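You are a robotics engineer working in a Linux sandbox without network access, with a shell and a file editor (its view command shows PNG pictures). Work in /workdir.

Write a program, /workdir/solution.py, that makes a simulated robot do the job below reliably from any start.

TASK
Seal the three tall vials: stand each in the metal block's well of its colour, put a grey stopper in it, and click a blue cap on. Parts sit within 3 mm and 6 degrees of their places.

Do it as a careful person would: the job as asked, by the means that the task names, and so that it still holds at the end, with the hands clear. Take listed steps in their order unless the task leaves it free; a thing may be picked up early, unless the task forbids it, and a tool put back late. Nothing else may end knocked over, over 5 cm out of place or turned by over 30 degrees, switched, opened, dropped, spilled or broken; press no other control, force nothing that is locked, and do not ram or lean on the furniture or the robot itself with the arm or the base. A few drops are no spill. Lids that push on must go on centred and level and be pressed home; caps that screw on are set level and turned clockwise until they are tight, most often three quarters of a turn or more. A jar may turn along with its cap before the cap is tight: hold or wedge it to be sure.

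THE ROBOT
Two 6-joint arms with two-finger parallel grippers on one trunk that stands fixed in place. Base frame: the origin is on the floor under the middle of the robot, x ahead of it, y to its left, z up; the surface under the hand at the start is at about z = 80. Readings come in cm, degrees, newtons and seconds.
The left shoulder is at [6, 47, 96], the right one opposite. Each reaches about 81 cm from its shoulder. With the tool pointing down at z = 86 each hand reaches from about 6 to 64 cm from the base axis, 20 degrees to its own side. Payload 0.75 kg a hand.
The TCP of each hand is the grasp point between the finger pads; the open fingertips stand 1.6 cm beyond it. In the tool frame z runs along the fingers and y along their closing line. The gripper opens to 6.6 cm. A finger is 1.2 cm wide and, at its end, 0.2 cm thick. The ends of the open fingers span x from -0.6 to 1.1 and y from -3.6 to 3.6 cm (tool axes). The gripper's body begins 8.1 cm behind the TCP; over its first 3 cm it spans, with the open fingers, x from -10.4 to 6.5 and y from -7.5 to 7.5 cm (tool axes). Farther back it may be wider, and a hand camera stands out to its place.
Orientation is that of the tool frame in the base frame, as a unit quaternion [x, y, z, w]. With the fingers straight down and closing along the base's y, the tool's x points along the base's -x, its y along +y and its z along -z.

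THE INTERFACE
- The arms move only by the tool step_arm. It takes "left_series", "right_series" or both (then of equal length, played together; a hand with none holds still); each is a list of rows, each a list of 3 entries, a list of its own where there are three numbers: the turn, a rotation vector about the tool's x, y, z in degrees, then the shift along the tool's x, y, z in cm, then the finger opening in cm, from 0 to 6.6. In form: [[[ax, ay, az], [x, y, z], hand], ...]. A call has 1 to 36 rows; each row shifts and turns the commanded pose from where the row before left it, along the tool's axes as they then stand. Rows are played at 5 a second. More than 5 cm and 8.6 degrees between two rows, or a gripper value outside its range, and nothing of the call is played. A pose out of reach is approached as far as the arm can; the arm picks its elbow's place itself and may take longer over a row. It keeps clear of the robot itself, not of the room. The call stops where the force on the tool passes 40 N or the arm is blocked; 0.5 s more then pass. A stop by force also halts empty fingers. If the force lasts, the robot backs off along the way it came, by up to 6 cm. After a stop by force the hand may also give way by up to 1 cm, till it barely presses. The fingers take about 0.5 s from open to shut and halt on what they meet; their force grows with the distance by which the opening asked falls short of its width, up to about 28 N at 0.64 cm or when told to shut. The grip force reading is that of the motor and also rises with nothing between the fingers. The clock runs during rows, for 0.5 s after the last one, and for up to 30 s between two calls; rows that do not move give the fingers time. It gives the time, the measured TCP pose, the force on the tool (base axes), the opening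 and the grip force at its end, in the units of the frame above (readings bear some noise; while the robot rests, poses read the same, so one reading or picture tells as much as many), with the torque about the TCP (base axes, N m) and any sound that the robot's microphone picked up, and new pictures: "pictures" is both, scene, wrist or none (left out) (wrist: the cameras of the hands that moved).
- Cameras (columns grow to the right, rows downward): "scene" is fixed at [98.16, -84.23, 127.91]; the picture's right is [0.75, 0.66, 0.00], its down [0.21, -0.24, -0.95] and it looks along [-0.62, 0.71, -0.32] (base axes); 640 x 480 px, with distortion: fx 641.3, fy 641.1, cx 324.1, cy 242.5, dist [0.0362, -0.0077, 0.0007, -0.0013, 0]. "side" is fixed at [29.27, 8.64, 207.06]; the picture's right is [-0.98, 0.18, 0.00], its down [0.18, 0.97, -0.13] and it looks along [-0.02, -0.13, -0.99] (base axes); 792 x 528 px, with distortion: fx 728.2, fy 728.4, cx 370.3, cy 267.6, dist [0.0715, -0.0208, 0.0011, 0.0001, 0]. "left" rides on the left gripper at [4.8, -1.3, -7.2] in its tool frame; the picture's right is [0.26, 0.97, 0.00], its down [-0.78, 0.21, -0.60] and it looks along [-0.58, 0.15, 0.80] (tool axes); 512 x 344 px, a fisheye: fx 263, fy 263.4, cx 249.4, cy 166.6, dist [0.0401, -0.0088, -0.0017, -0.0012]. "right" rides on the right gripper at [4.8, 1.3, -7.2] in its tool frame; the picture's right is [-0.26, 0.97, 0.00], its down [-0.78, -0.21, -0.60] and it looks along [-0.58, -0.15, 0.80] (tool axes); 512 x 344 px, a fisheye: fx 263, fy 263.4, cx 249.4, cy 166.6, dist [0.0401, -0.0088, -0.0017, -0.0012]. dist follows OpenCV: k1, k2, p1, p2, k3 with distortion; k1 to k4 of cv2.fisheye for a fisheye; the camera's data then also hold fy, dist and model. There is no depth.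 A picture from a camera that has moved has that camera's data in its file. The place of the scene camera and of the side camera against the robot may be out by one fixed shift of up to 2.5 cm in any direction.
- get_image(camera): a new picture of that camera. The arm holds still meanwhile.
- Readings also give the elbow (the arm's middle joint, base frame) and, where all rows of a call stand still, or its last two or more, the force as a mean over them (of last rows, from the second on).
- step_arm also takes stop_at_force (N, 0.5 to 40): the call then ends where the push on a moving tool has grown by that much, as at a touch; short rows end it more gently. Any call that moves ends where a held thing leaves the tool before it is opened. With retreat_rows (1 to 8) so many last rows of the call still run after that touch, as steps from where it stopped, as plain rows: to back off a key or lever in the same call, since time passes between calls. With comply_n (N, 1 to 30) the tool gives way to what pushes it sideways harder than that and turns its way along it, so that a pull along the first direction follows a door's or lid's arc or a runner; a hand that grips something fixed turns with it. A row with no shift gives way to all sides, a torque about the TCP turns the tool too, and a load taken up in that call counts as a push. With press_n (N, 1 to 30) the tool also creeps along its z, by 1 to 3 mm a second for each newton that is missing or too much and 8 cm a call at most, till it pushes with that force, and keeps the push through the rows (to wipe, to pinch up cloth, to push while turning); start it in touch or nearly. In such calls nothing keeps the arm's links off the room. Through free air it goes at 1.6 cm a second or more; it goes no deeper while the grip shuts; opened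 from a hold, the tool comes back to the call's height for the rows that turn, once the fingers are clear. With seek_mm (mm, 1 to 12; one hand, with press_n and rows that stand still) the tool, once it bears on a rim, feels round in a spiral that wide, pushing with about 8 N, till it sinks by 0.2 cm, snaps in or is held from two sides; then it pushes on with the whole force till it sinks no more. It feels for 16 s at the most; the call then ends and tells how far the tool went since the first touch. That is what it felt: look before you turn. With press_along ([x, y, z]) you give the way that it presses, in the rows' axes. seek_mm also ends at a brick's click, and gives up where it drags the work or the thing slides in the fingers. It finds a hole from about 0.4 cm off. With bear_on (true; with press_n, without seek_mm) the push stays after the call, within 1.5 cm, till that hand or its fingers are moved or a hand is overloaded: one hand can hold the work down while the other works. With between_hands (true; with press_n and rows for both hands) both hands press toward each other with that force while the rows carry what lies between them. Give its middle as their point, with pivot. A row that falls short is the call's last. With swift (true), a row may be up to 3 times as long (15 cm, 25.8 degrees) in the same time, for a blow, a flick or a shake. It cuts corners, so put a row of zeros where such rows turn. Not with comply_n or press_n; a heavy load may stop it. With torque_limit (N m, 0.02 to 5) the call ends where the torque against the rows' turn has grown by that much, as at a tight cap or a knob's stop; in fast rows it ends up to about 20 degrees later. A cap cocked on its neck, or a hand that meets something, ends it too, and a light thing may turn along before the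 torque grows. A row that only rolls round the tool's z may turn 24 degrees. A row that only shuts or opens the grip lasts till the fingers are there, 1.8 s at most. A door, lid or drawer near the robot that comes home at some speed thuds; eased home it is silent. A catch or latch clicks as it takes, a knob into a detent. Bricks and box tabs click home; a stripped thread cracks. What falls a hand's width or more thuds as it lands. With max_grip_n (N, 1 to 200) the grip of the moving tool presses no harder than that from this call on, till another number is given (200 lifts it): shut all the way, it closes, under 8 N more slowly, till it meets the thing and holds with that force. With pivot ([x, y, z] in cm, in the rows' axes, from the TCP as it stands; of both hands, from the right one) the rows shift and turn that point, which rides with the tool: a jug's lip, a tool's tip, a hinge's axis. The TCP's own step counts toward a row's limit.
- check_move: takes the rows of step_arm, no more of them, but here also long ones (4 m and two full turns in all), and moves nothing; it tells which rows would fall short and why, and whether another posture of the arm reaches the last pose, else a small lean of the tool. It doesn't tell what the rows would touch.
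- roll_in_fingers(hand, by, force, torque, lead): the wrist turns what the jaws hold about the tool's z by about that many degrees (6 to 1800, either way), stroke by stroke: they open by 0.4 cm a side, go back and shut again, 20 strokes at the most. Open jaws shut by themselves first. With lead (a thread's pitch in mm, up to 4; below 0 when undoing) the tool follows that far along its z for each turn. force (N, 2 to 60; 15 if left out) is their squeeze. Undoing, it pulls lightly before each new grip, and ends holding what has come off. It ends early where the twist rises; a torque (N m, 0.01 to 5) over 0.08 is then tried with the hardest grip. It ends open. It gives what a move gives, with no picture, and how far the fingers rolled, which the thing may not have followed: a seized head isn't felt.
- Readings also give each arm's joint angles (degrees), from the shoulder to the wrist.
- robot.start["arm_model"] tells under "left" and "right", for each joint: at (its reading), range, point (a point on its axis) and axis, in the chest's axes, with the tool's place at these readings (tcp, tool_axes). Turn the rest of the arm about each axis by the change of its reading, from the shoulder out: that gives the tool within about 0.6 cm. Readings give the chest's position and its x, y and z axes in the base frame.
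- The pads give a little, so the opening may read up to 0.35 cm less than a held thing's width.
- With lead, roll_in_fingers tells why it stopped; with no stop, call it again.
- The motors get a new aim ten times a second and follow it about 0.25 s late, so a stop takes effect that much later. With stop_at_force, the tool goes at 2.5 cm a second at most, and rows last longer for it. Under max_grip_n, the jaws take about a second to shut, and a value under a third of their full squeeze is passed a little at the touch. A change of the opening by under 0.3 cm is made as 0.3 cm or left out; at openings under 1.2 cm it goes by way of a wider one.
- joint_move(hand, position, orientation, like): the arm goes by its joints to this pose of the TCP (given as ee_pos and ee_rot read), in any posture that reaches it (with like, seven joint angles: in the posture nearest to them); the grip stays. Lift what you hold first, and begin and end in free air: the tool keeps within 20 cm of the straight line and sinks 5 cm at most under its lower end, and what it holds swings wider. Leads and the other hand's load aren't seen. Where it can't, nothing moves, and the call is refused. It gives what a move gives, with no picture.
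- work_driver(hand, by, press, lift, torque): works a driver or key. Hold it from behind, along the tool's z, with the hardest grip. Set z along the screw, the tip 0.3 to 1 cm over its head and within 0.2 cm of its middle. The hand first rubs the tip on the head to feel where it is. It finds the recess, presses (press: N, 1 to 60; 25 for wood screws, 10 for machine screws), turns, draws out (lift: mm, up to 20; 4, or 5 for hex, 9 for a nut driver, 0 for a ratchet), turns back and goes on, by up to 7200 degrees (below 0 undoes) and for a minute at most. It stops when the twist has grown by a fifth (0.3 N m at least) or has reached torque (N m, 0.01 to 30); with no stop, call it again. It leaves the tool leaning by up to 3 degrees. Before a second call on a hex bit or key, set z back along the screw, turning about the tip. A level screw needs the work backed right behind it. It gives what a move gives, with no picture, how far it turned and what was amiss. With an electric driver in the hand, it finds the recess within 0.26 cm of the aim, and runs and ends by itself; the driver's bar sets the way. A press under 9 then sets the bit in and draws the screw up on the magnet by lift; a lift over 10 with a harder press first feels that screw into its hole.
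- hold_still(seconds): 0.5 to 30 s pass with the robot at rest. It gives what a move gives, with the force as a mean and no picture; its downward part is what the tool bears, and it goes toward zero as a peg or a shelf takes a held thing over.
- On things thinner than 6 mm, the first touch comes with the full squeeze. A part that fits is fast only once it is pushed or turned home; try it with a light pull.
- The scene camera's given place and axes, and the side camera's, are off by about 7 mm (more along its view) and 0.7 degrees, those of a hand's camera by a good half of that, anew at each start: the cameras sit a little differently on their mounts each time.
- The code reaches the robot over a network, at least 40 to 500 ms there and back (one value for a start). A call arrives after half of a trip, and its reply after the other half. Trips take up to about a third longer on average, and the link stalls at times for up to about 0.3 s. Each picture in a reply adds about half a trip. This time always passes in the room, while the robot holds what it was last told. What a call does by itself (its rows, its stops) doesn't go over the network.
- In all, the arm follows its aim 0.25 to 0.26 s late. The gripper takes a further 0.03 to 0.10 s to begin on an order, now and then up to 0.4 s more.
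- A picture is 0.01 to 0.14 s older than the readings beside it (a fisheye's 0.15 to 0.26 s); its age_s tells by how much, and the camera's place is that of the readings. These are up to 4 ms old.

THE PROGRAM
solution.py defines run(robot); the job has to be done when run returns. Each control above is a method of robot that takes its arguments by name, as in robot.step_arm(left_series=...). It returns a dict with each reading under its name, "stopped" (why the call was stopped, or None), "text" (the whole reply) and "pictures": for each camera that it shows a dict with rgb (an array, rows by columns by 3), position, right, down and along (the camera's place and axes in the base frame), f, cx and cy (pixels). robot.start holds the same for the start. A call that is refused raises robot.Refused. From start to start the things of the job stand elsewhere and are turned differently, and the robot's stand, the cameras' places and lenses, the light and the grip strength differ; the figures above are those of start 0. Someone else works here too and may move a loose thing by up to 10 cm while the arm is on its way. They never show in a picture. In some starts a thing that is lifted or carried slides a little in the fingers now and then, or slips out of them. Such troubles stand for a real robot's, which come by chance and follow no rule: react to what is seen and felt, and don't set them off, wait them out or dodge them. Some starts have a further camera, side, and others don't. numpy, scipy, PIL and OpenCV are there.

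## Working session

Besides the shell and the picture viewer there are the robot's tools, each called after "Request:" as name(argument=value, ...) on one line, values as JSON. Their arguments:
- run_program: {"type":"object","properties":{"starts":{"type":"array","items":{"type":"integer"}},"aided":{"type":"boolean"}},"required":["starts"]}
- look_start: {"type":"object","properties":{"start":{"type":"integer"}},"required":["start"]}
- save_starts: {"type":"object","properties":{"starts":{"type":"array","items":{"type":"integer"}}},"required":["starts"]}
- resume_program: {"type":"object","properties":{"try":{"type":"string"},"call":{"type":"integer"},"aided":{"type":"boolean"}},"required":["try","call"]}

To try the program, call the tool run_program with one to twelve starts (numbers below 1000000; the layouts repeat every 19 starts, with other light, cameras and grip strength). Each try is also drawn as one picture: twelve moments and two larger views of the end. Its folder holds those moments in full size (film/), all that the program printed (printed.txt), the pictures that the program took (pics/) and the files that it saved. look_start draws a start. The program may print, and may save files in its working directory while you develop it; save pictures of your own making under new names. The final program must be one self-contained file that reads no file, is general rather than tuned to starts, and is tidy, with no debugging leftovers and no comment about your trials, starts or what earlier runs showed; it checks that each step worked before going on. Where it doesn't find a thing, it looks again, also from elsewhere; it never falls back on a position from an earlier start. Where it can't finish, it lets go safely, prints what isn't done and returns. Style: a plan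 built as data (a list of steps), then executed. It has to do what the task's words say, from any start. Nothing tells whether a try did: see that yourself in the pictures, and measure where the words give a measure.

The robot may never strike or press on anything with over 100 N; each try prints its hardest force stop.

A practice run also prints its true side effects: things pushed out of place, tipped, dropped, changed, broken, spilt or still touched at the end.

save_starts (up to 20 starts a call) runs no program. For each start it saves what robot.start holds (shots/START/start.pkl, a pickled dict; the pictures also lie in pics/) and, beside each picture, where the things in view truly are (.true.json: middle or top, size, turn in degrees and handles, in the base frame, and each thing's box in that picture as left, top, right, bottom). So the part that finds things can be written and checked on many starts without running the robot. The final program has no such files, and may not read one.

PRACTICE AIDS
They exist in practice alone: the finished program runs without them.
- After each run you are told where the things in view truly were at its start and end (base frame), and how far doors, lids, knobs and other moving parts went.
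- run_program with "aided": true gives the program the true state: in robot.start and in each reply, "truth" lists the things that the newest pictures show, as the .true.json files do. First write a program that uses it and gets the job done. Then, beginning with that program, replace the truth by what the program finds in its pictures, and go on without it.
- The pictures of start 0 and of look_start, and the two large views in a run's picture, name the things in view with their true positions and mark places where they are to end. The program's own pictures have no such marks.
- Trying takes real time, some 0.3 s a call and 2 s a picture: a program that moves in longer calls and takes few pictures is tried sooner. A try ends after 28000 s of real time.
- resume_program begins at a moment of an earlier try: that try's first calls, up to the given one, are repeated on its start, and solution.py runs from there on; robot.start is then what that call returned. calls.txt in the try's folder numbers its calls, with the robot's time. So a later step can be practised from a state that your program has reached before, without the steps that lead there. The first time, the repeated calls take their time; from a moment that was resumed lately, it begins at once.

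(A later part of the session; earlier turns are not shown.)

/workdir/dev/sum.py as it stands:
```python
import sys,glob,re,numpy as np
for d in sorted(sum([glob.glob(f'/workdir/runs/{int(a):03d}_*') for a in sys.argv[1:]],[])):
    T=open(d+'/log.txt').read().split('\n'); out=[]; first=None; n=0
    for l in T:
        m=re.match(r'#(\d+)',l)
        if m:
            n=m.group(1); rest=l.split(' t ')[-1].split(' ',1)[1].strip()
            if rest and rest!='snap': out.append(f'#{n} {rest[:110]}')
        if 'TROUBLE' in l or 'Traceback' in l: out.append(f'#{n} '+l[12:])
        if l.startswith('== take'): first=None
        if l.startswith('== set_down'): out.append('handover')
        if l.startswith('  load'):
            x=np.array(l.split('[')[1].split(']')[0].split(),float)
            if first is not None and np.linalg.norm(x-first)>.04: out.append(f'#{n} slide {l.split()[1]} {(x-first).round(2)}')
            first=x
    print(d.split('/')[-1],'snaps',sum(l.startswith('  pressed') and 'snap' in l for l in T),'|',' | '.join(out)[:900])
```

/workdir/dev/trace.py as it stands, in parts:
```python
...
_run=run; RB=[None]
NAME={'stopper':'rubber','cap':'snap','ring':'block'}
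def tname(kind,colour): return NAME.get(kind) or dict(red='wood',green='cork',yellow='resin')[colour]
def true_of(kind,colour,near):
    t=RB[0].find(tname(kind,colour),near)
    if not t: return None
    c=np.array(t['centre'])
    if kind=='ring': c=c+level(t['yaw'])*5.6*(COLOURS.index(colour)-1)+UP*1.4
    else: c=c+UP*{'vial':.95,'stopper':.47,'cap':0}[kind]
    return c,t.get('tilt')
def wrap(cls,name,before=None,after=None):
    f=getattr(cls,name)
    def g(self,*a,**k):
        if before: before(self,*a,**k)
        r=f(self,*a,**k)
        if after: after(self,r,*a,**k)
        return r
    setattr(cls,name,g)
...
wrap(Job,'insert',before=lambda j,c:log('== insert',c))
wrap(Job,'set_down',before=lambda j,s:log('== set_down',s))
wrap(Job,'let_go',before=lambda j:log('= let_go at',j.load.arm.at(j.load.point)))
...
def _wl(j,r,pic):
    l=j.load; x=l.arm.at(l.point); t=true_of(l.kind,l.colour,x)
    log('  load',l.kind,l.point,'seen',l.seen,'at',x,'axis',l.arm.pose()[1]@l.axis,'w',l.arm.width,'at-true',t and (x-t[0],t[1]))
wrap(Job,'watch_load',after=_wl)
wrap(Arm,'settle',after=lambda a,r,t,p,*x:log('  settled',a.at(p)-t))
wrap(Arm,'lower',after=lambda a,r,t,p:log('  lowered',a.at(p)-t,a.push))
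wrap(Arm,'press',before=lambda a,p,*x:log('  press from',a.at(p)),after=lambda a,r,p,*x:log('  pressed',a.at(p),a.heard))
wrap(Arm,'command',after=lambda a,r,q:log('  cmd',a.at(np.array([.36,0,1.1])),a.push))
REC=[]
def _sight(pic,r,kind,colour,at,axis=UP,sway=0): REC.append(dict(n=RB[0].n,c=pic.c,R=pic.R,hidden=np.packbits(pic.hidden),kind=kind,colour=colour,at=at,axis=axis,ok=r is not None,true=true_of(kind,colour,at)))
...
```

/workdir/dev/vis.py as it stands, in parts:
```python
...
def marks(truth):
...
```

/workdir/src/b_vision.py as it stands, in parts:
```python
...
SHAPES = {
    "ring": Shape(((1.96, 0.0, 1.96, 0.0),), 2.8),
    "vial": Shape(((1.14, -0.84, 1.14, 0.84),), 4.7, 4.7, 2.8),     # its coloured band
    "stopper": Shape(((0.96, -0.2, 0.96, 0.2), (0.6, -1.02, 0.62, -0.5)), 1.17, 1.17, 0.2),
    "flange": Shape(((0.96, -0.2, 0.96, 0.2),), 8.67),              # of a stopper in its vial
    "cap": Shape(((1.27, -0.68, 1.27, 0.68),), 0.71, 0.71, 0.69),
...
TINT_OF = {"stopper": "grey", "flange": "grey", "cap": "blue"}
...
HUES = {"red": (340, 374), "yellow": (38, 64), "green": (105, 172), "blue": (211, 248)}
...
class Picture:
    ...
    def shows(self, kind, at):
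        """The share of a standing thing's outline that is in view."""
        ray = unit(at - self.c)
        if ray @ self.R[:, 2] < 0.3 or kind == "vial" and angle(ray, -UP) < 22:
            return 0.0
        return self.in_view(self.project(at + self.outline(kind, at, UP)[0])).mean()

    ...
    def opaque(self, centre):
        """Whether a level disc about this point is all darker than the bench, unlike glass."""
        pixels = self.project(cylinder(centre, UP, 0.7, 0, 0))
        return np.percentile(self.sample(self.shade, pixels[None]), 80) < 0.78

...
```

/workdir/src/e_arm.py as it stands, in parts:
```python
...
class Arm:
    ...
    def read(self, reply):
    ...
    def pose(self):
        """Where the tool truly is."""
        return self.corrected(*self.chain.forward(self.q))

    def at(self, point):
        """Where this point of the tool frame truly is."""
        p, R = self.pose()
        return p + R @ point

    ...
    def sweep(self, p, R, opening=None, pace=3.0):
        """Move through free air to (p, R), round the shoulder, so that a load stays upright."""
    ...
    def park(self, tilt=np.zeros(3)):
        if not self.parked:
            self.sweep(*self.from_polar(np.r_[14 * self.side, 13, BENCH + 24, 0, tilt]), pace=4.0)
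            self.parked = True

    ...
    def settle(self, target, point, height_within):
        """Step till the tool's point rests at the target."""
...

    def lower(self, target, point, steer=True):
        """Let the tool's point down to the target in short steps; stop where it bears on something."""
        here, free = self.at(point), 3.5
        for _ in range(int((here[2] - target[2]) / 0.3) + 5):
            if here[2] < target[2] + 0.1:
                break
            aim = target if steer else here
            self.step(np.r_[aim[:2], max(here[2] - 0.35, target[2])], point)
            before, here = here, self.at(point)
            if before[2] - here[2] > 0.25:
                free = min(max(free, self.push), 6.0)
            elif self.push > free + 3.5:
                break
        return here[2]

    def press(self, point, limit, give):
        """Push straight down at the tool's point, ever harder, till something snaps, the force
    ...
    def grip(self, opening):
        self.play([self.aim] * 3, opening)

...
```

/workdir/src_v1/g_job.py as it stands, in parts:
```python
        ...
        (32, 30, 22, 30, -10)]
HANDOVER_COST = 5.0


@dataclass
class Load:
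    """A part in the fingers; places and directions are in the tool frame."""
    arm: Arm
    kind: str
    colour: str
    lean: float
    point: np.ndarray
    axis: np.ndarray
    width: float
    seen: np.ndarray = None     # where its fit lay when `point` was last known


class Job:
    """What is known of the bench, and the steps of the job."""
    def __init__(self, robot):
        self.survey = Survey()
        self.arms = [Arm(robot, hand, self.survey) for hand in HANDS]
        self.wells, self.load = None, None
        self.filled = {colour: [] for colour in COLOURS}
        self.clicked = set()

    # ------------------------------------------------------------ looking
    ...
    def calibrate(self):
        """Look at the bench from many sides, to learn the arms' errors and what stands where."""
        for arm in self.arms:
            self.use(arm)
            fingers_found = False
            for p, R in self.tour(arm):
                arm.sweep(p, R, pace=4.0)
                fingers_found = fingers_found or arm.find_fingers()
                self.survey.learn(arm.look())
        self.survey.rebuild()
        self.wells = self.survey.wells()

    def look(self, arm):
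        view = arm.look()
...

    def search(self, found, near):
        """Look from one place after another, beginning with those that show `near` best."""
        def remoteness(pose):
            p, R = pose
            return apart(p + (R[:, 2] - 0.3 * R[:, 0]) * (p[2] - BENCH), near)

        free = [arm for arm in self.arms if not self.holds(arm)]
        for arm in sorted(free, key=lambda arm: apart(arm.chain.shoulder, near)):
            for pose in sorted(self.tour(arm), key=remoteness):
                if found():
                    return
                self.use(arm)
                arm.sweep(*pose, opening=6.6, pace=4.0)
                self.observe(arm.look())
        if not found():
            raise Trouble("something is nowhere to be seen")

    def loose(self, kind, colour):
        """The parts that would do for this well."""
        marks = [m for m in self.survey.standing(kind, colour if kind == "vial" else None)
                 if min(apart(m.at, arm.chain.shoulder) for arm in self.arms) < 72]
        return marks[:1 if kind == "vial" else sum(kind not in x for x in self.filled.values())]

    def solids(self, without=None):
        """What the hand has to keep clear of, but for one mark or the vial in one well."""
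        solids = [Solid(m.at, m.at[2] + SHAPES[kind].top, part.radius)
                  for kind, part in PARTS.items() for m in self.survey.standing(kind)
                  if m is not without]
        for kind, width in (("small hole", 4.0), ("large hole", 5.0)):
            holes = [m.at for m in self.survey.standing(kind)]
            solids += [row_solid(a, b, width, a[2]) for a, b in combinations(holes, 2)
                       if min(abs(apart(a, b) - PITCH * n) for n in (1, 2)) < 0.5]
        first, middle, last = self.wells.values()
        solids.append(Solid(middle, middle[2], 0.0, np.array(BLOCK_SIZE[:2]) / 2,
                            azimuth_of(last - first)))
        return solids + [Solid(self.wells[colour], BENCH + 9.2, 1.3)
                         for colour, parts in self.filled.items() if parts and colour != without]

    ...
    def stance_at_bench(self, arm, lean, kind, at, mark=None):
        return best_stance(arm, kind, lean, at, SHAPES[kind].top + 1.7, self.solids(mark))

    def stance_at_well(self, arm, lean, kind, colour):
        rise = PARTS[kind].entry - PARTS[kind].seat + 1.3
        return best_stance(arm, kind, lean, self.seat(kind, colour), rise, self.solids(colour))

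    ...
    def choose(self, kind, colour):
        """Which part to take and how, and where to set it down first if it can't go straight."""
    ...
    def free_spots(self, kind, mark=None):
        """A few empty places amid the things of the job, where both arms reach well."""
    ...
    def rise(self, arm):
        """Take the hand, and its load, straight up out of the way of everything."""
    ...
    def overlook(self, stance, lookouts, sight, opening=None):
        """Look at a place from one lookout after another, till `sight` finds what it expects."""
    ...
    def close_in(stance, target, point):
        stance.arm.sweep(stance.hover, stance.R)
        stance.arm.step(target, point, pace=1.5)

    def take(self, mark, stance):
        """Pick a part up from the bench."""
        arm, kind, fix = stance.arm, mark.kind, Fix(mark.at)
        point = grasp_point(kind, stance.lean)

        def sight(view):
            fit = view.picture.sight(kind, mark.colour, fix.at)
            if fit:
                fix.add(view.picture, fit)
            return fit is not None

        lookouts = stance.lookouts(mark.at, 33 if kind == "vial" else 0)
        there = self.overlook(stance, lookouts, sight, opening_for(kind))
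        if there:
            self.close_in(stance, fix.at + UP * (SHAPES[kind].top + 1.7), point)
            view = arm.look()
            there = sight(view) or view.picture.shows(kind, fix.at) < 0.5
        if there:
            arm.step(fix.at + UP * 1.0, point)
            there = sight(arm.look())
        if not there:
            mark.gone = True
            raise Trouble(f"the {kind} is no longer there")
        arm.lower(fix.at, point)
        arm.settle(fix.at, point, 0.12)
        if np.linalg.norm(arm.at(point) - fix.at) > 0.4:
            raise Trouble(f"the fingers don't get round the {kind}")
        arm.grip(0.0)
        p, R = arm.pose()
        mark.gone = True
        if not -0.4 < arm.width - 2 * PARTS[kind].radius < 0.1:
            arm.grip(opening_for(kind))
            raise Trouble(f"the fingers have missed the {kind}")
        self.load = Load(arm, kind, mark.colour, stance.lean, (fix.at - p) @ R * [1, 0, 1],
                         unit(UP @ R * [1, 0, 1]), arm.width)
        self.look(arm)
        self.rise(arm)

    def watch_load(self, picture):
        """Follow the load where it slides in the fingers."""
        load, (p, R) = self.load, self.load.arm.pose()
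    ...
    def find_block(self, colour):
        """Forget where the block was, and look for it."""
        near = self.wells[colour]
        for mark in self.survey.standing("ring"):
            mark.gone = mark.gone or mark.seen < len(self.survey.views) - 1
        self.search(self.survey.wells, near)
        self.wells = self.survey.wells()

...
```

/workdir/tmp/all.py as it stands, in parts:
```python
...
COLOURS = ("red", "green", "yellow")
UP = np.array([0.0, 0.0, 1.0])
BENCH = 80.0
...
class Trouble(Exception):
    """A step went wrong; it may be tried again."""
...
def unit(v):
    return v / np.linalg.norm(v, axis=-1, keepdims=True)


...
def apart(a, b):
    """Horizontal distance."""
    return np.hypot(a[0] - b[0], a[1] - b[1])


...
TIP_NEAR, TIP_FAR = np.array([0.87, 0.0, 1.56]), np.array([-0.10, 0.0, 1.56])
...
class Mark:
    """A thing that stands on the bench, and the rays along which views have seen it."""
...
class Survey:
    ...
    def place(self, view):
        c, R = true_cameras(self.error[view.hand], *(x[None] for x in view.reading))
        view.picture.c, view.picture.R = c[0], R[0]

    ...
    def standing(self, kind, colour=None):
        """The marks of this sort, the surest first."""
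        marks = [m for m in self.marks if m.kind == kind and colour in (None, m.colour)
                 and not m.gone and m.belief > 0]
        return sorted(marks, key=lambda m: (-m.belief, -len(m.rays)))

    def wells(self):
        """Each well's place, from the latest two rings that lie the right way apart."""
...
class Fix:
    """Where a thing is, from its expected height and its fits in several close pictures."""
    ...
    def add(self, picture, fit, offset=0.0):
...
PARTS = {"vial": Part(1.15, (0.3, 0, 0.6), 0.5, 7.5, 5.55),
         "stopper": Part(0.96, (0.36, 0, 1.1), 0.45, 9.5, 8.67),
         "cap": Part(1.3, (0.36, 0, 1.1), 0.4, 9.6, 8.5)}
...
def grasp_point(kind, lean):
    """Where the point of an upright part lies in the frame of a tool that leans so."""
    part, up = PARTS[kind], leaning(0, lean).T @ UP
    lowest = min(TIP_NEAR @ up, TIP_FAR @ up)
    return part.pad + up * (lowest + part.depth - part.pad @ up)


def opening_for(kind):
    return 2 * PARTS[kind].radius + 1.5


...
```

```bash
cd /workdir && python3 - <<'E'
s=open('src/b_vision.py').read()
s=s.replace("80) < 0.78","80) < 0.75")
open('src/b_vision.py','w').write(s)

s=open('src/e_arm.py').read()
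s=s.replace('''    def lower(self, target, point, steer=True):
        """Let the tool's point down to the target in short steps; stop where it bears on something."""
''','''    def lower(self, target, point, guided=0.0):
        """Let the tool's point down to the target in short steps, till it bears on something.
        Over the last stretch, where a hole guides it, it isn't steered."""
''').replace("aim = target if steer else here","aim = target if here[2] > target[2] + guided else here")
open('src/e_arm.py','w').write(s)

s=open('src/g_job.py').read()
s=s.replace('''HANDOVER_COST = 5.0
''','''HANDOVER_COST = 5.0
IN_WELL = {"vial": "vial", "stopper": "flange", "cap": "cap"}       # what shows of a seated part
OFFSETS = np.array([[x, y, 0] for x in range(-9, 10) for y in range(-9, 10)]) * 0.05
ATTEMPTS = 6
''')
s=s.replace('''    seen: np.ndarray = None     # where its fit lay when `point` was last known
''','''    fit: np.ndarray = None      # where the last picture put it
    sure: bool = False          # whether the latest picture showed it
    failures: int = 0

    @property
    def foot(self):
        return self.point - self.axis * SHAPES[self.kind].foot
''')
s=s.replace("        self.clicked = set()\n","        self.released = set()       # (kind, colour) of parts let go at a well, but not seen seated\n        self.clicked = set()        # the wells at which a cap was heard to snap\n")
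s=s.replace('''        self.wells = self.survey.wells()

    def look(self, arm):''','''        self.find_block(np.array([45.0, 0.0, BENCH]))

    def look(self, arm):''')
s=s.replace('''    def search(self, found, near):''','''    def search(self, name, found, near):''').replace('raise Trouble("something is nowhere to be seen")','raise Trouble(f"the {name} is nowhere to be seen")')
s=s.replace('''    def loose(self, kind, colour):''','''    def find_block(self, near):
        self.search("block", self.survey.wells, near)
        self.wells = self.survey.wells()

    def loose(self, kind, colour):''')
s=s.replace('''                  if m is not without]
''','''                  if m is not without and (m.belief > 1 or m.colour in HUES)
                  and not self.filled.get(m.colour)]
''').replace("holes = [m.at for m in self.survey.standing(kind)]","holes = [m.at for m in self.survey.standing(kind) if m.belief > 1.5]")
a=s.index("    def take(self")
s=s[:a]+'''    def take(self, mark, stance):
        """Pick a part up from the bench."""
        arm, kind, fix = stance.arm, mark.kind, Fix(mark.at)
        point = grasp_point(kind, stance.lean)

        def sight(view):
            fit = view.picture.sight(kind, mark.colour, fix.at)
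            if fit:
                fix.add(view.picture, fit)
            return fit is not None

        lookouts = stance.lookouts(mark.at, 33 if kind == "vial" else 0)
        there = self.overlook(stance, lookouts, sight, opening_for(kind))
        if there:
            stance = self.stance_at_bench(arm, stance.lean, kind, fix.at, mark)
            if stance is None:
                raise Trouble(f"something has come in the way of the {kind}")
            self.close_in(stance, fix.at + UP * (SHAPES[kind].top + 1.7), point)
            view = arm.look()
            there = sight(view) or view.picture.shows(kind, fix.at) < 0.5
        if there:
            arm.step(fix.at + UP * 1.0, point)
            there = sight(arm.look())
        if not there:
            mark.gone = True
            raise Trouble(f"the {kind} is no longer there")
        arm.lower(fix.at, point)
        arm.settle(fix.at, point, 0.15)
        if np.linalg.norm(arm.at(point) - fix.at) > 0.4:
            raise Trouble(f"the fingers don't get round the {kind}")
        arm.grip(0.0)
        p, R = arm.pose()
        mark.gone = True
        if not -0.4 < arm.width - 2 * PARTS[kind].radius < 0.1:
            arm.grip(opening_for(kind))
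            raise Trouble(f"the fingers have missed the {kind}")
        self.load = Load(arm, kind, mark.colour, stance.lean, (fix.at - p) @ R * [1, 0, 1],
                         unit(UP @ R * [1, 0, 1]), arm.width)
        self.look(arm)
        self.rise(arm)

    def feel_load(self):
        """Tell from the fingers' opening whether the load is still there."""
        load = self.load
        if load and load.arm.width < load.width - 0.6:
            self.load = None
            self.survey.marks.append(Mark(load.kind, load.colour, load.arm.at(load.point), gone=True))
            raise Trouble(f"the {load.kind} has slipped out of the fingers")

    def watch_load(self, picture):
        """Follow the load where it slides in the fingers."""
        self.feel_load()
        load, (p, R) = self.load, self.load.arm.pose()
        last = load.point if load.fit is None else load.fit
        fits = (picture.sight(load.kind, load.colour, p + R @ guess, R @ load.axis)
                for guess in (last, grasp_point(load.kind, load.lean), last - 0.6 * load.axis))
        fit = next(filter(None, fits), None)
        load.sure = fit is not None
        if fit is None:
            return
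        seen = (fit.centre - p) @ R
        ray = unit(seen - load.arm.camera[0])
        shift = seen - load.point
        if load.kind == "vial":     # the band tells the vial's bearing well, but not its distance
            shift -= ray * (ray @ shift)
            if load.fit is not None:
                shift = load.axis * (shift @ load.axis) / (1 - (ray @ load.axis) ** 2)
        load.point, load.fit = load.point + shift * [1, 0, 1], seen

    def let_go(self):
        load, self.load = self.load, None
        load.arm.grip(opening_for(load.kind))
        load.arm.step(load.arm.at(load.point) + UP * 1.2, load.point)

    def set_down(self, spot=None):
        """Stand the load on the bench, at this spot or at any free one."""
        load = self.load
        arm = load.arm
        spots = self.free_spots(load.kind) if spot is None else [spot]
        ways = [(self.stance_at_bench(arm, load.lean, load.kind, spot), spot) for spot in spots]
        stance, spot = next((way for way in ways if way[0]), (None, None))
        if stance is None:
            raise Trouble(f"there is no room to set the {load.kind} down")
        self.overlook(stance, stance.lookouts(spot, aside=4.0), bool)
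        if self.stance_at_bench(arm, load.lean, load.kind, spot) is None:
            raise Trouble(f"something has come in the way of the {load.kind}")
        self.close_in(stance, spot + UP * 1.5, load.point)
        self.look(arm)
        arm.lower(spot - UP * 0.15, load.point)
        self.survey.marks.append(Mark(load.kind, load.colour,
                                      np.r_[arm.at(load.point)[:2], spot[2]], belief=4))
        self.let_go()
        self.rise(arm)

    # ------------------------------------------------------------ at the wells

    @staticmethod
    def over(well, height):
        """The point on the well's axis at this height over the bench."""
        return well + UP * (height - SHAPES["ring"].height)

    def sight_seated(self, picture, kind, colour, well):
        """The fit of a part that sits in its place at this well, or None."""
        seat = self.over(well, PARTS[kind].seat)
        fit = picture.sight(IN_WELL[kind], TINT_OF.get(kind, colour), seat)
        if fit and (kind != "stopper" or picture.opaque(fit.centre + UP * SHAPES[kind].top)):
            return fit
        return None

    def sight_well(self, view, colour, fix):
        """Tell from the ring, and from what stands in it, where the well's axis is.  False if
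        the view belies the fix or, for a new fix, fails to bear it out."""
        picture, count = view.picture, fix.count
        shown, fit = picture.shows("ring", fix.at), picture.sight("ring", colour, fix.at)
        if fit:
            fix.add(picture, fit)
        for kind in self.filled[colour]:
            seat = self.over(fix.at, PARTS[kind].seat)
            shown = max(shown, picture.shows(IN_WELL[kind], seat))
            fit = self.sight_seated(picture, kind, colour, fix.at)
            if fit:
                fix.add(picture, fit, fix.at - seat)
        return fix.count > count or count > 0 and shown < 0.5

    def lose_block(self, arm, colour):
        """Forget where the block was, and look for it."""
        self.rise(arm)
        for mark in self.survey.standing("ring"):
            mark.gone = mark.seen < len(self.survey.views) - 1
        self.find_block(self.wells[colour])
        raise Trouble("the block has been moved")

    def feel_in(self, well):
        """Let the load down into its place.  Where it lands on the rim, try the likeliest
        place beside those that have been tried."""
        load = self.load
        arm, part, drop = load.arm, PARTS[load.kind], SHAPES[load.kind].foot
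        odds = np.exp(-np.linalg.norm(OFFSETS, axis=1) / 0.12)
        caught = np.linalg.norm(OFFSETS - OFFSETS[:, None], axis=2) < 0.16
        for _ in range(4):
            aim = well + OFFSETS[np.argmax(caught @ odds)]
            arm.settle(self.over(aim, part.entry + 0.35 - drop), load.foot, 0.25)
            z = arm.lower(self.over(aim, part.seat - 0.4 - drop), load.foot,
                          guided=part.entry - part.seat + 0.2)
            if z < self.over(well, part.seat + 0.55 - drop)[2]:
                return
            tried = arm.at(load.foot)
            odds[np.linalg.norm((well + OFFSETS - tried)[:, :2], axis=1) < 0.16] *= 0.15
            arm.step(np.r_[tried[:2], self.over(well, part.entry + 0.6 - drop)[2]], load.foot)
            self.look(arm)
        raise Trouble(f"the {load.kind} doesn't go in")

    def insert(self, colour):
        """Put the load in its place at this well."""
        load = self.load
        arm, kind, part = load.arm, load.kind, PARTS[load.kind]
        fix = Fix(self.wells[colour])

        def stance_now():
            stance = self.stance_at_well(arm, load.lean, kind, colour)
            if stance is None:
                load.failures += 2
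                raise Trouble(f"the {colour} well has to be reached in another way")
            return stance

        def sight(view):
            return self.sight_well(view, colour, fix)

        stance = stance_now()
        there = self.overlook(stance, stance.lookouts(fix.at, 25, 4.0), sight)
        if there:
            self.close_in(stance_now(), self.over(fix.at, part.entry + 1.3), load.point)
            there = sight(self.look(arm))
        if there:
            arm.step(self.over(fix.at, part.entry + 0.7 - SHAPES[kind].foot), load.foot)
            there = sight(self.look(arm))
        if not there:
            self.lose_block(arm, colour)
        self.wells[colour] = np.r_[fix.at[:2], self.wells[colour][2]]
        load.failures += 1
        if not load.sure:
            raise Trouble(f"the {kind} doesn't sit straight in the fingers")
        arm.heard = ""
        self.feel_in(fix.at)
        if kind == "cap":
            arm.press(load.point, 22.0, 0.5)
        if "snap" in arm.heard:
            self.clicked.add(colour)
        elif not sight(self.look(arm)):
            self.lose_block(arm, colour)
        elif kind == "cap" and not (load.sure and apart(arm.at(load.point), fix.at) < 0.25):
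            raise Trouble("the cap has gone on askew")
        self.released.add((kind, colour))
        self.let_go()
        arm.step(self.over(fix.at, part.seat + 2.2), load.point)
        fit = self.sight_seated(arm.look().picture, kind, colour, fix.at)
        self.rise(arm)
        if fit is None or fit.agreement < 0.7 and kind == "stopper":
            raise Trouble(f"the {kind} isn't seen to sit in its place")
        if kind == "cap" and colour not in self.clicked:
            raise Trouble("the cap hasn't clicked")

    def tamp(self, stance, kind, well):
        """Press a stopper or a cap home with the fingertips; whether it is home."""
        arm, top = stance.arm, self.over(well, PARTS[kind].seat + SHAPES[kind].top)
        tip = TIP_NEAR if stance.lean else (TIP_NEAR + TIP_FAR) / 2
        arm.sweep(stance.hover, stance.R, opening=1.25)
        arm.step(top + UP * 1.6, tip)
        arm.settle(top + UP * 1.2, tip, 0.3)
        arm.heard = ""
        arm.lower(top - UP * 0.5, tip)
        if arm.at(tip)[2] > top[2] - 0.35:
            arm.press(tip, 32.0 if kind == "cap" else 10.0, 0.9)
        home = "snap" in arm.heard or abs(arm.at(tip)[2] - top[2]) < (0.15 if kind == "cap" else 0.35)
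        arm.step(top + UP * 1.5, tip)
        self.rise(arm)
        return home

    def make_good(self, kind, colour):
        """Go back to a part that was let go at this well; whether it is seated in the end."""
        stances = self.stances(self.stance_at_well, kind, colour).values()
        if not stances:
            raise Trouble(f"the {colour} well is out of reach")
        stance, fix = min(stances, key=lambda stance: stance.cost), Fix(self.wells[colour])

        def found(sight):
            return self.overlook(stance, stance.lookouts(fix.at, 25), sight, 6.6)

        if not found(lambda view: self.sight_well(view, colour, fix)):
            self.lose_block(stance.arm, colour)
        home = kind == "vial" or kind == "cap" and colour in self.clicked
        return ((home or self.tamp(stance, kind, fix.at))
                and found(lambda view: self.sight_seated(view.picture, kind, colour, fix.at)))

    # ------------------------------------------------------------ the steps

    def bring(self, kind, colour):
        """Bring a part of this kind to its place at the well of this colour."""
        load = self.load
        if load and (load.failures > 1 or (load.kind, load.colour) != (kind, TINT_OF.get(kind, colour))
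                     or (kind, colour) in self.released):
            self.set_down()
        if (kind, colour) not in self.released or not self.make_good(kind, colour):
            while self.load is None:
                lost = [m.at for m in self.survey.marks if m.kind == kind and m.gone]
                self.search(kind, lambda: self.loose(kind, colour), (lost or [self.wells[colour]])[-1])
                mark, stance, spot = self.choose(kind, colour)
                self.take(mark, stance)
                self.released.discard((kind, colour))
                if spot is not None:
                    self.set_down(spot)
            self.insert(colour)
        self.filled[colour].append(kind)

    def attempt(self, step, *arguments):
        """Run a step; if it goes wrong, say so and get the hands out of the way."""
        try:
            step(*arguments)
            return True
        except Trouble as trouble:
            print(trouble)
        for action, *about in [(self.feel_load,)] + [(self.rise, arm) for arm in self.arms]:
            try:
                action(*about)
            except Trouble as trouble:
                print(trouble)
        return False

    def insist(self, step, *arguments):
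        return any(self.attempt(step, *arguments) for _ in range(3))

    def execute(self, plan):
        """Work through the plan in its order; a step that keeps failing lets its like go first."""
        kinds, tries = list(PARTS), dict.fromkeys(plan, 0)
        while due := [(kind, colour) for kind, colour in plan if tries[kind, colour] < ATTEMPTS
                      and len(self.filled[colour]) == kinds.index(kind)]:
            step = min(due, key=lambda step: (kinds.index(step[0]), tries[step] // 3))
            tries[step] += 1
            self.attempt(self.bring, *step)

    def withdraw(self):
        """Leave the hands empty and clear of the work."""
        if self.load:
            self.set_down()
        for arm in self.arms:
            arm.park()


def run(robot):
    job = Job(robot)
    if job.insist(job.calibrate):
        farthest_first = sorted(COLOURS, key=lambda colour: -min(
            apart(job.wells[colour], arm.chain.shoulder) for arm in job.arms))
        plan = [(kind, colour) for kind in PARTS for colour in farthest_first]
        job.execute(plan)
    job.insist(job.withdraw)
    for colour, parts in job.filled.items():
        for kind in list(PARTS)[len(parts):]:
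            print(f"not done: the {kind} at the {colour} well")
'''
open('src/g_job.py','w').write(s)

s=open('dev/trace.py').read()
s=s.replace("wrap(Job,'set_down',before=lambda j,s:log('== set_down',s))","wrap(Job,'set_down',before=lambda j,s=None:log('== set_down',s))\nwrap(Job,'make_good',before=lambda j,*a:log('== make_good',*a),after=lambda j,r,*a:log('= made good',r))\nwrap(Job,'tamp',before=lambda j,*a:log('== tamp'),after=lambda j,r,*a:log('= tamped',r))")
s=s.replace("'seen',l.seen,","'seen',l.fit if l.sure else 'UNSEEN',")
s=s.replace("NAME={'stopper':'rubber',","NAME={'stopper':'rubber','flange':'rubber',").replace("'stopper':.47,","'stopper':.47,'flange':.47,")
s=s.replace("after=lambda a,r,t,p:log('  lowered',a.at(p)-t,a.push))","after=lambda a,r,t,p,**k:log('  lowered',a.at(p)-t,a.push,k and 'in' or ''))")
s=s.replace("wrap(Arm,'command',after=lambda a,r,q:log('  cmd',a.at(np.array([.36,0,1.1])),a.push))\n","wrap(Arm,'step',after=lambda a,r,t,p,**k:log('  stepped',a.at(p)-t))\n")
open('dev/trace.py','w').write(s)
E
dev/mk.sh dev/trace.py; awk 'length>100' src/*.py | wc -l
```

```text
1609 solution.py
7
```

Request:
run_program(starts=[13,15,17,18], aided=true)

```text
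start 13: the program ran to its end; ended at 673 s after 443 calls; force stops 0; side effects: none; picture: runs/018_start13/film.png
truly, at the start (base frame, cm): sealing block middle [42.7, -1.3, 81.4], turned -86.0 degrees; wood headspace vial middle [29.4, -1.0, 83.7], turned 57.0 degrees; rubber stopper middle [25.1, 0.1, 80.7], turned 112.0 degrees; cork headspace vial middle [24.6, 19.9, 83.7], turned -120.0 degrees; rubber stopper middle [31.2, -19.8, 80.7], turned -115.0 degrees; resin headspace vial middle [27.7, 6.4, 83.7], turned 119.0 degrees; rubber stopper middle [35.3, -1.4, 80.7], turned -122.0 degrees; snap cap middle [40.7, 15.2, 80.7], turned -69.0 degrees; snap cap middle [41.6, -21.3, 80.7], turned -56.0 degrees; snap cap middle [25.5, -24.3, 80.7], turned 129.0 degrees; vial holder middle [31.5, 20.0, 80.8], turned -90.0 degrees; stopper holder middle [35.0, -18.0, 80.4], turned -90.0 degrees; bowl of water middle [55.0, 25.0, 82.5], turned -90.0 degrees; bench cloth middle [55.8, -25.2, 80.1], its own corners [[45.5, -15.2, 80.1], [45.6, -34.9, 80.1], [65.4, -34.9, 80.1], [65.3, -15.2, 80.1]], 100% lying open; marker pen middle [73.5, 15.0, 80.9], turned -78.0 degrees
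truly, at the end (base frame, cm): sealing block middle [42.7, -1.3, 81.4], turned -86.0 degrees; wood headspace vial middle [42.3, 4.2, 84.6], turned 92.0 degrees; rubber stopper middle [42.3, 4.2, 88.2], turned 131.0 degrees; cork headspace vial middle [42.6, -1.3, 84.6], turned -120.0 degrees; rubber stopper middle [43.1, -6.7, 88.2], turned -56.0 degrees; resin headspace vial middle [43.1, -6.7, 84.6], turned 101.0 degrees; rubber stopper middle [42.7, -1.2, 88.2], turned -89.0 degrees; snap cap middle [42.3, 4.2, 88.5], turned -65.0 degrees; snap cap middle [43.1, -6.7, 88.5], turned -22.0 degrees; snap cap middle [42.6, -1.3, 88.5], turned 139.0 degrees; vial holder middle [31.5, 20.0, 80.8], turned -90.0 degrees; stopper holder middle [35.0, -18.0, 80.4], turned -90.0 degrees
truly, parts that move: right glass door slides from 0 (shut) to 150 (open) mm: 0 at the start, 0 to 0 on the way, 0 at the end; balance power key slides from 0 (shut) to 2 (open) mm: -0 at the start, -0 to -0 on the way, -0 at the end; tare key slides from 0 (shut) to 2 (open) mm: -0 at the start, -0 to -0 on the way, -0 at the end
the fingers don't get round the vial

start 15: the program ran to its end; ended at 633 s after 477 calls; force stops 0; side effects: none; picture: runs/018_start15/film.png
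truly, at the start (base frame, cm): sealing block middle [51.9, 10.9, 81.4], turned -97.0 degrees; wood headspace vial middle [51.9, 38.1, 83.7], turned -104.0 degrees; rubber stopper middle [44.7, 3.7, 80.7], turned 135.0 degrees; cork headspace vial middle [34.1, 35.9, 83.7], turned 112.0 degrees; rubber stopper middle [32.8, -8.6, 80.7], turned -166.0 degrees; resin headspace vial middle [35.4, 14.3, 83.7], turned 41.0 degrees; rubber stopper middle [33.7, -2.8, 80.7], turned 42.0 degrees; snap cap middle [42.7, 18.5, 80.7], turned 101.0 degrees; snap cap middle [38.3, 7.2, 80.7], turned -47.0 degrees; snap cap middle [53.6, -11.1, 80.7], turned -30.0 degrees; vial holder middle [41.5, 30.0, 80.8], turned -90.0 degrees; stopper holder middle [45.0, -8.0, 80.4], turned -90.0 degrees
truly, at the end (base frame, cm): sealing block middle [51.9, 10.9, 81.4], turned -97.0 degrees; wood headspace vial middle [52.6, 16.3, 84.6], turned -147.0 degrees; rubber stopper middle [51.9, 10.9, 88.2], turned 95.0 degrees; cork headspace vial middle [51.9, 10.9, 84.6], turned 80.0 degrees; rubber stopper middle [51.3, 5.4, 88.2], turned -162.0 degrees; resin headspace vial middle [51.3, 5.4, 84.6], turned 47.0 degrees; rubber stopper middle [52.6, 16.3, 88.2], turned 47.0 degrees; snap cap middle [52.6, 16.3, 88.5], turned 104.0 degrees; snap cap middle [51.9, 10.9, 88.5], turned -64.0 degrees; snap cap middle [51.3, 5.4, 88.5], turned -38.0 degrees; vial holder middle [41.5, 30.0, 80.8], turned -90.0 degrees
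truly, parts that move: top drawer slides from 0 (shut) to 445 (open) mm: 0 at the start, 0 to 0 on the way, 0 at the end; balance power key slides from 0 (shut) to 2 (open) mm: -0 at the start, -0 to -0 on the way, -0 at the end; tare key slides from 0 (shut) to 2 (open) mm: -0 at the start, -0 to -0 on the way, -0 at the end
the fingers don't get round the vial
the fingers don't get round the vial
the fingers don't get round the stopper

start 17: the program ran to its end; ended at 626 s after 437 calls; force stops 0; side effects: none; picture: runs/018_start17/film.png
truly, at the start (base frame, cm): sealing block middle [43.3, 3.2, 81.4], turned 177.0 degrees; wood headspace vial middle [26.7, -0.8, 83.7], turned 40.0 degrees; rubber stopper middle [39.9, -22.6, 80.7], turned 59.0 degrees; cork headspace vial middle [23.5, 23.4, 83.7], turned 54.0 degrees; rubber stopper middle [26.6, -7.0, 80.7], turned -75.0 degrees; resin headspace vial middle [26.3, 11.3, 83.7], turned 142.0 degrees; rubber stopper middle [41.4, -17.5, 80.7], turned -8.0 degrees; snap cap middle [36.6, 9.8, 80.7], turned 108.0 degrees; snap cap middle [29.0, -11.8, 80.7], turned -106.0 degrees; snap cap middle [26.2, -20.6, 80.7], turned -67.0 degrees; vial holder middle [31.5, 25.0, 80.8], turned -90.0 degrees; stopper holder middle [35.0, -13.0, 80.4], turned -90.0 degrees; bench cloth middle [55.8, -20.2, 80.1], its own corners [[45.5, -10.2, 80.1], [45.6, -29.9, 80.1], [65.4, -29.9, 80.1], [65.3, -10.1, 80.1]], 100% lying open; bowl of water middle [55.0, 30.0, 82.5], turned -90.0 degrees; sponge middle [69.8, -28.3, 81.6]
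truly, at the end (base frame, cm): sealing block middle [43.3, 3.2, 81.4], turned 177.0 degrees; wood headspace vial middle [48.8, 2.9, 84.6], turned 61.0 degrees; rubber stopper middle [37.9, 3.5, 88.2], turned 109.0 degrees; cork headspace vial middle [43.3, 3.2, 84.6], turned 67.0 degrees; rubber stopper middle [48.8, 2.9, 88.2], turned -45.0 degrees; resin headspace vial middle [37.9, 3.5, 84.6], turned 167.0 degrees; rubber stopper middle [43.3, 3.2, 88.2], turned -26.0 degrees; snap cap middle [43.3, 3.2, 88.5], turned 179.0 degrees; snap cap middle [48.8, 2.9, 88.5], turned -97.0 degrees; snap cap middle [37.9, 3.5, 88.5], turned -64.0 degrees; vial holder middle [31.5, 25.0, 80.8], turned -90.0 degrees
truly, parts that move: balance power key slides from 0 (shut) to 2 (open) mm: -0 at the start, -0 to -0 on the way, -0 at the end; tare key slides from 0 (shut) to 2 (open) mm: -0 at the start, -0 to -0 on the way, -0 at the end
the cap has gone on askew

start 18: the program ran to its end; ended at 624 s after 443 calls; force stops 0; side effects: none; picture: runs/018_start18/film.png
truly, at the start (base frame, cm): sealing block middle [41.1, 1.5, 81.4], turned 167.0 degrees; wood headspace vial middle [24.7, 33.1, 83.7], turned 105.0 degrees; rubber stopper middle [28.4, 6.1, 80.7], turned -140.0 degrees; cork headspace vial middle [24.2, 11.3, 83.7], turned -35.0 degrees; rubber stopper middle [25.5, -7.8, 80.7], turned 114.0 degrees; resin headspace vial middle [25.9, 24.2, 83.7], turned 173.0 degrees; rubber stopper middle [28.8, -22.8, 80.7], turned -49.0 degrees; snap cap middle [42.4, 16.8, 80.7], turned -14.0 degrees; snap cap middle [27.5, -14.8, 80.7], turned 100.0 degrees; snap cap middle [42.9, -11.2, 80.7], turned -103.0 degrees; vial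 holder middle [31.5, 25.0, 80.8], turned -90.0 degrees; stopper holder middle [35.0, -13.0, 80.4], turned -90.0 degrees; bowl of water middle [55.0, 30.0, 82.5], turned -90.0 degrees; bench cloth middle [55.8, -20.2, 80.1], its own corners [[45.5, -10.2, 80.1], [45.6, -29.9, 80.1], [65.4, -29.9, 80.1], [65.3, -10.1, 80.1]], 100% lying open
truly, at the end (base frame, cm): sealing block middle [41.1, 1.5, 81.4], turned 167.0 degrees; wood headspace vial middle [46.5, 0.2, 84.6], turned 91.0 degrees; rubber stopper middle [41.1, 1.4, 88.2], turned -141.0 degrees; cork headspace vial middle [41.1, 1.4, 84.6], turned -26.0 degrees; rubber stopper middle [46.5, 0.2, 88.2], turned 142.0 degrees; resin headspace vial middle [35.8, 2.7, 84.6], turned 179.0 degrees; rubber stopper middle [35.8, 2.7, 88.2], turned -61.0 degrees; snap cap middle [41.1, 1.4, 88.5], turned -16.0 degrees; snap cap middle [46.5, 0.2, 88.5], turned 130.0 degrees; snap cap middle [35.8, 2.7, 88.5], turned -118.0 degrees; vial holder middle [31.5, 25.0, 80.8], turned -90.0 degrees
truly, parts that move: balance power key slides from 0 (shut) to 2 (open) mm: -0 at the start, -0 to -0 on the way, -0 at the end; tare key slides from 0 (shut) to 2 (open) mm: -0 at the start, -0 to -0 on the way, -0 at the end
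the fingers don't get round the vial
the stopper isn't seen to sit in its place
```

```bash
cd /workdir && cat > dev/ctx.py <<'E'
import sys,glob,re
# ctx.py run[:start] pattern before [after]
r,_,s=sys.argv[1].partition(':')
for d in sorted(glob.glob(f'/workdir/runs/{int(r):03d}_start{s or "*"}')):
    T=open(d+'/log.txt').read().split('\n'); out=[]
    for l in T:
        l=re.sub(r'\s+',' ',l).replace('[ ','[').replace(' ]',']').replace('array','').strip()
        if l.startswith('stepped'): out[-1]+=' d'+l[8:]
        else: out.append(re.sub(r' t [\d.]+| step','',l))
    for i,l in enumerate(out):
        if re.search(sys.argv[2],l):
            print('--',d.split('/')[-1]); print('\n'.join(x[:170] for x in out[max(0,i-int(sys.argv[3])):i+1+int((sys.argv+[0])[4])]))
E
python3 dev/sum.py 18; python3 dev/ctx.py 18 "get round" 13 | head -75
```

```text
018_start13 snaps 3 | #111 the fingers don't get round the vial | #235 slide stopper [ 0.04  0.   -0.08] | #262 slide stopper [-0.03  0.    0.04] | #267 slide stopper [-0.03  0.    0.05] | #301 slide stopper [-0.03  0.    0.1 ] | #378 slide cap [-0.03  0.    0.07] | #381 slide cap [ 0.03  0.   -0.05] | #423 slide cap [ 0.03  0.   -0.03]
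018_start15 snaps 3 | #73 the fingers don't get round the vial | #110 slide vial [-0.01  0.   -0.05] | #175 the fingers don't get round the vial | #229 slide stopper [-0.03  0.    0.05] | #271 slide stopper [-0.04  0.    0.09] | #308 the fingers don't get round the stopper | #329 slide stopper [-0.03  0.    0.05]
018_start17 snaps 3 | #206 slide stopper [-0.03  0.    0.06] | #218 slide stopper [-0.03  0.    0.04] | #276 slide stopper [ 0.03  0.   -0.07] | #279 slide stopper [-0.02  0.    0.06] | #315 slide cap [ 0.02  0.   -0.04] | #356 slide cap [0.   0.   0.06] | #359 slide cap [ 0.03  0.   -0.05] | #373 slide cap [-0.03  0.    0.12] | #373 the cap has gone on askew | #379 slide cap [-0.01  0.    0.04] | #381 slide cap [ 0.02  0.   -0.04]
018_start18 snaps 3 | #92 slide vial [-0.01  0.   -0.04] | #154 the fingers don't get round the vial | #210 slide stopper [-0.03  0.    0.05] | #245 slide stopper [-0.01  0.    0.04] | #250 slide stopper [-0.03  0.    0.04] | #257 slide stopper [ 0.05  0.   -0.09] | #282 slide stopper [ 0.07  0.   -0.17] | #285 slide stopper [-0.07  0.    0.18] | #296 slide stopper [-0.03  0.    0.04] | #301 the stopper isn't seen to sit in its place | #333 slide cap [-0.03  0.    0.09] | #336 slide cap [ 0.03  0.   -0.04] | #417 slide cap [ 0.04  0.   -0.1 ] | #420 slide cap [-0.01  0.    0.07]
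-- 018_start13
fix vial [28.73 -0.95 84.73] fit-fix [0.01 -0.01 0.] 0.66 0.66 0.36 fix-true (([-0.67, 0.05, 0.08]), 0)
#102 l 2 [29.23, -1.81, 87.08] F [0.8, -1.9, 4.2] w 3.85 0.1 d[0.12 0.01 0.21]
#103 l 2 [29.1, -1.83, 86.66] F [0.9, -0.2, 2.3] w 3.85 0.1 d[-0.01 -0.01 -0.07]
#104 l 2 [29.05, -1.84, 86.32] F [-0.3, 0.3, 2.8] w 3.85 0.0 d[-0.07 -0.02 0.01]
#105 l 2 [29.18, -1.89, 86.11] F [0.4, -1.8, 3.3] w 3.85 0.0 d[0.07 -0.06 0.02]
lowered [0.07 -0.06 0.02] 3.3
#106 l 2 [28.99, -1.76, 85.94] F [1.2, -1.2, 1.7] w 3.85 0.0 d[-0.13 0.07 -0.16]
#107 l 2 [29.07, -1.66, 85.86] F [-1.7, 4.6, 1.4] w 3.85 0.1 d[-0.05 0.17 -0.08]
#108 l 2 [29.22, -2.02, 86.37] F [1.1, -1.7, -3.9] w 3.85 0.0 d[0.12 -0.2 0.27]
#109 l 2 [29.03, -1.64, 85.95] F [0.3, -0.3, 2.7] w 3.85 0.0 d[-0.08 0.19 -0.14]
#110 l 2 [29.06, -1.66, 85.75] F [-2.8, 6.3, 1.3] w 3.85 0.1 d[-0.05 0.17 -0.2]
#111 l 2 [29.23, -2.12, 86.39] F [-0.1, -0.4, -5.3] w 3.85 0.1 d[0.13 -0.32 0.28]
settled [0.13 -0.32 0.28]
!!! TROUBLE the fingers don't get round the vial
-- 018_start15
#64 l 2 P [35.4, 13.73, 87.06] F [1.3, -0.1, 2.9] w 3.81 0.0
fix vial [35.2 14.39 84.72] fit-fix [0.01 -0.02 -0.01] 0.73 0.73 0.38 fix-true (([-0.2 , 0.09, 0.07]), 0)
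#65 l 2 [35.13, 13.89, 86.59] F [-1.6, 2.6, 1.1] w 3.81 0.0 d[-0.18 0.04 -0.11]
#66 l 2 [35.46, 13.74, 86.41] F [1.1, 0.3, 4.2] w 3.81 0.1 d[0.19 -0.1 0.16]
#67 l 2 [35.19, 13.88, 85.94] F [1.2, -0.5, 2.5] w 3.81 0.0 d[-0.11 0.04 -0.11]
lowered [-0.11 0.04 -0.08] 2.5
#68 l 2 [35.19, 13.84, 85.94] F [0.1, -0.1, 2.1] w 3.81 0.1 d[-0.1 -0. -0.]
#69 l 2 [35.28, 13.98, 85.83] F [-2.5, 2.9, 2.2] w 3.81 0.1 d[-0.01 0.16 -0.11]
#70 l 2 [35.51, 13.36, 86.73] F [2.3, -1.9, -5.0] w 3.81 0.1 d[0.25 -0.51 0.7]
#71 l 2 [35.1, 14.0, 85.56] F [0.4, -0.7, 3.0] w 3.81 0.1 d[-0.2 0.18 -0.46]
#72 l 2 [35.42, 13.74, 86.3] F [-0.5, 0.5, -4.8] w 3.81 0.0 d[0.14 -0.1 0.28]
#73 l 2 [35.14, 14.08, 85.68] F [0.5, -1.6, 3.0] w 3.81 0.0 d[-0.16 0.26 -0.34]
settled [-0.16 0.26 -0.34]
!!! TROUBLE the fingers don't get round the vial
-- 018_start15
#166 l 2 P [52.18, 37.87, 86.92] F [0.8, -1.0, 2.7] w 3.81 0.0
fix vial [51.61 38.22 84.75] fit-fix [-0.08 -0.01 0.12] 0.88 0.88 0.43 fix-true (([-0.29, 0.12, 0.1]), 0)
#167 l 2 [52.08, 37.98, 86.56] F [-0.6, -0.1, 2.1] w 3.81 0.0 d[-0.02 0.05 -0.01]
#168 l 2 [52.12, 37.8, 86.33] F [1.1, -0.5, 2.6] w 3.81 0.0 d[0.03 -0.14 0.12]
#169 l 2 [52.17, 38.06, 85.97] F [1.1, 0.2, 3.3] w 3.81 0.1 d[0.07 0.15 -0.02]
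lowered [0.07 0.15 0.02] 3.3
#170 l 2 [51.98, 37.92, 85.75] F [-0.1, 0.5, 2.2] w 3.81 0.1 d[-0.12 -0.01 -0.21]
#171 l 2 [52.39, 37.83, 86.45] F [1.7, 0.0, -3.9] w 3.81 0.1 d[0.31 -0.1 0.5]
#172 l 2 [51.99, 37.97, 85.46] F [-0.1, -0.3, 2.9] w 3.81 0.0 d[-0.13 0.05 -0.48]
#173 l 2 [52.05, 37.83, 86.28] F [-0.3, 0.2, -5.7] w 3.81 0.0 d[-0.05 -0.11 0.33]
#174 l 2 [52.07, 38.07, 85.75] F [-1.2, 1.1, 1.5] w 3.81 0.1 d[-0.04 0.16 -0.2]
#175 l 2 [52.26, 37.83, 86.38] F [-0.1, -0.4, -5.1] w 3.81 0.1 d[0.16 -0.11 0.43]
settled [0.16 -0.11 0.43]
!!! TROUBLE the fingers don't get round the vial
-- 018_start15
#299 l 2 P [33.74, -3.21, 83.53] F [0.8, -0.8, 3.1] w 3.43 0.1
fix stopper [33.57 -2.63 81.25] fit-fix [0. 0.01 0.01] 1.00 1.00 0.11 fix-true (([-0.13, 0.17, 0.08]), 0)
#300 l 2 [33.58, -3.15, 83.18] F [-0.3, 1.2, 2.7] w 3.43 0.0 d[-0.03 0.05 0.01]
#301 l 2 [33.51, -3.12, 82.78] F [-1.1, 1.7, 2.8] w 3.43 0.0 d[-0.1 0.08 -0.05]
#302 l 2 [33.71, -3.22, 82.48] F [1.0, -1.2, 3.0] w 3.43 0.0 d[0.11 -0.01 -0.04]
lowered [0.11 -0.01 -0.04] 3.0
#303 l 2 [33.52, -3.11, 82.29] F [-1.1, 2.1, 1.3] w 3.43 0.1 d[-0.09 0.09 -0.18]
#304 l 2 [33.73, -3.37, 82.79] F [1.1, -0.8, -5.3] w 3.43 0.0 d[0.14 -0.17 0.27]
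#305 l 2 [33.43, -3.18, 82.47] F [0.8, -0.7, 2.3] w 3.43 0.0 d[-0.19 0.02 -0.04]
#306 l 2 [33.5, -3.14, 82.25] F [-3.2, 4.5, 1.9] w 3.43 0.0 d[-0.11 0.06 -0.22]
#307 l 2 [33.79, -3.39, 82.89] F [0.3, 1.5, -5.3] w 3.43 0.1 d[0.2 -0.19 0.37]
#308 l 2 [33.4, -2.93, 82.18] F [1.0, -0.7, 2.0] w 3.43 0.1 d[-0.22 0.28 -0.33]
settled [-0.22 0.28 -0.33]
!!! TROUBLE the fingers don't get round the stopper
-- 018_start18
#145 l 2 P [25.99, 23.88, 86.89] F [-1.2, -1.1, 3.1] w 3.74 0.0
fix vial [25.9 24.33 84.75] fit-fix [-0.06 0.03 0.14] 0.87 0.87 0.34 fix-true (([-0. , 0.13, 0.1]), 0)
#146 l 2 [26.04, 24.03, 86.55] F [0.4, 0.2, 2.7] w 3.74 0.2 d[0.05 0.05 0.01]
#147 l 2 [26.08, 23.92, 86.22] F [-0.2, -2.0, 3.6] w 3.74 0.0 d[0.09 -0.06 0.02]
#148 l 2 [25.94, 23.88, 85.92] F [0.4, -1.5, 3.5] w 3.74 0.1 d[-0.06 -0.1 0.03]
lowered [-0.06 -0.1 0.03] 3.5
#149 l 2 [25.9, 24.18, 85.77] F [0.1, -0.6, 2.7] w 3.74 0.1 d[-0.1 0.21 -0.14]
#150 l 2 [25.97, 23.98, 85.68] F [-0.2, -1.0, 1.9] w 3.74 0.1 d[-0.03 -0. -0.09]
#151 l 2 [26.26, 23.74, 86.47] F [0.4, 0.0, -4.9] w 3.74 0.1 d[0.28 -0.26 0.58]
#152 l 2 [25.86, 24.05, 85.45] F [0.6, -0.9, 2.8] w 3.74 0.0 d[-0.15 0.08 -0.43]
#153 l 2 [26.14, 23.86, 86.35] F [0.0, -0.2, -5.3] w 3.74 0.0 d[0.15 -0.13 0.46]
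#154 l 2 [25.82, 24.16, 85.44] F [-1.8, -0.2, 1.8] w 3.74 0.0 d[-0.19 0.19 -0.44]
settled [-0.19 0.19 -0.44]
!!! TROUBLE the fingers don't get round the vial
```

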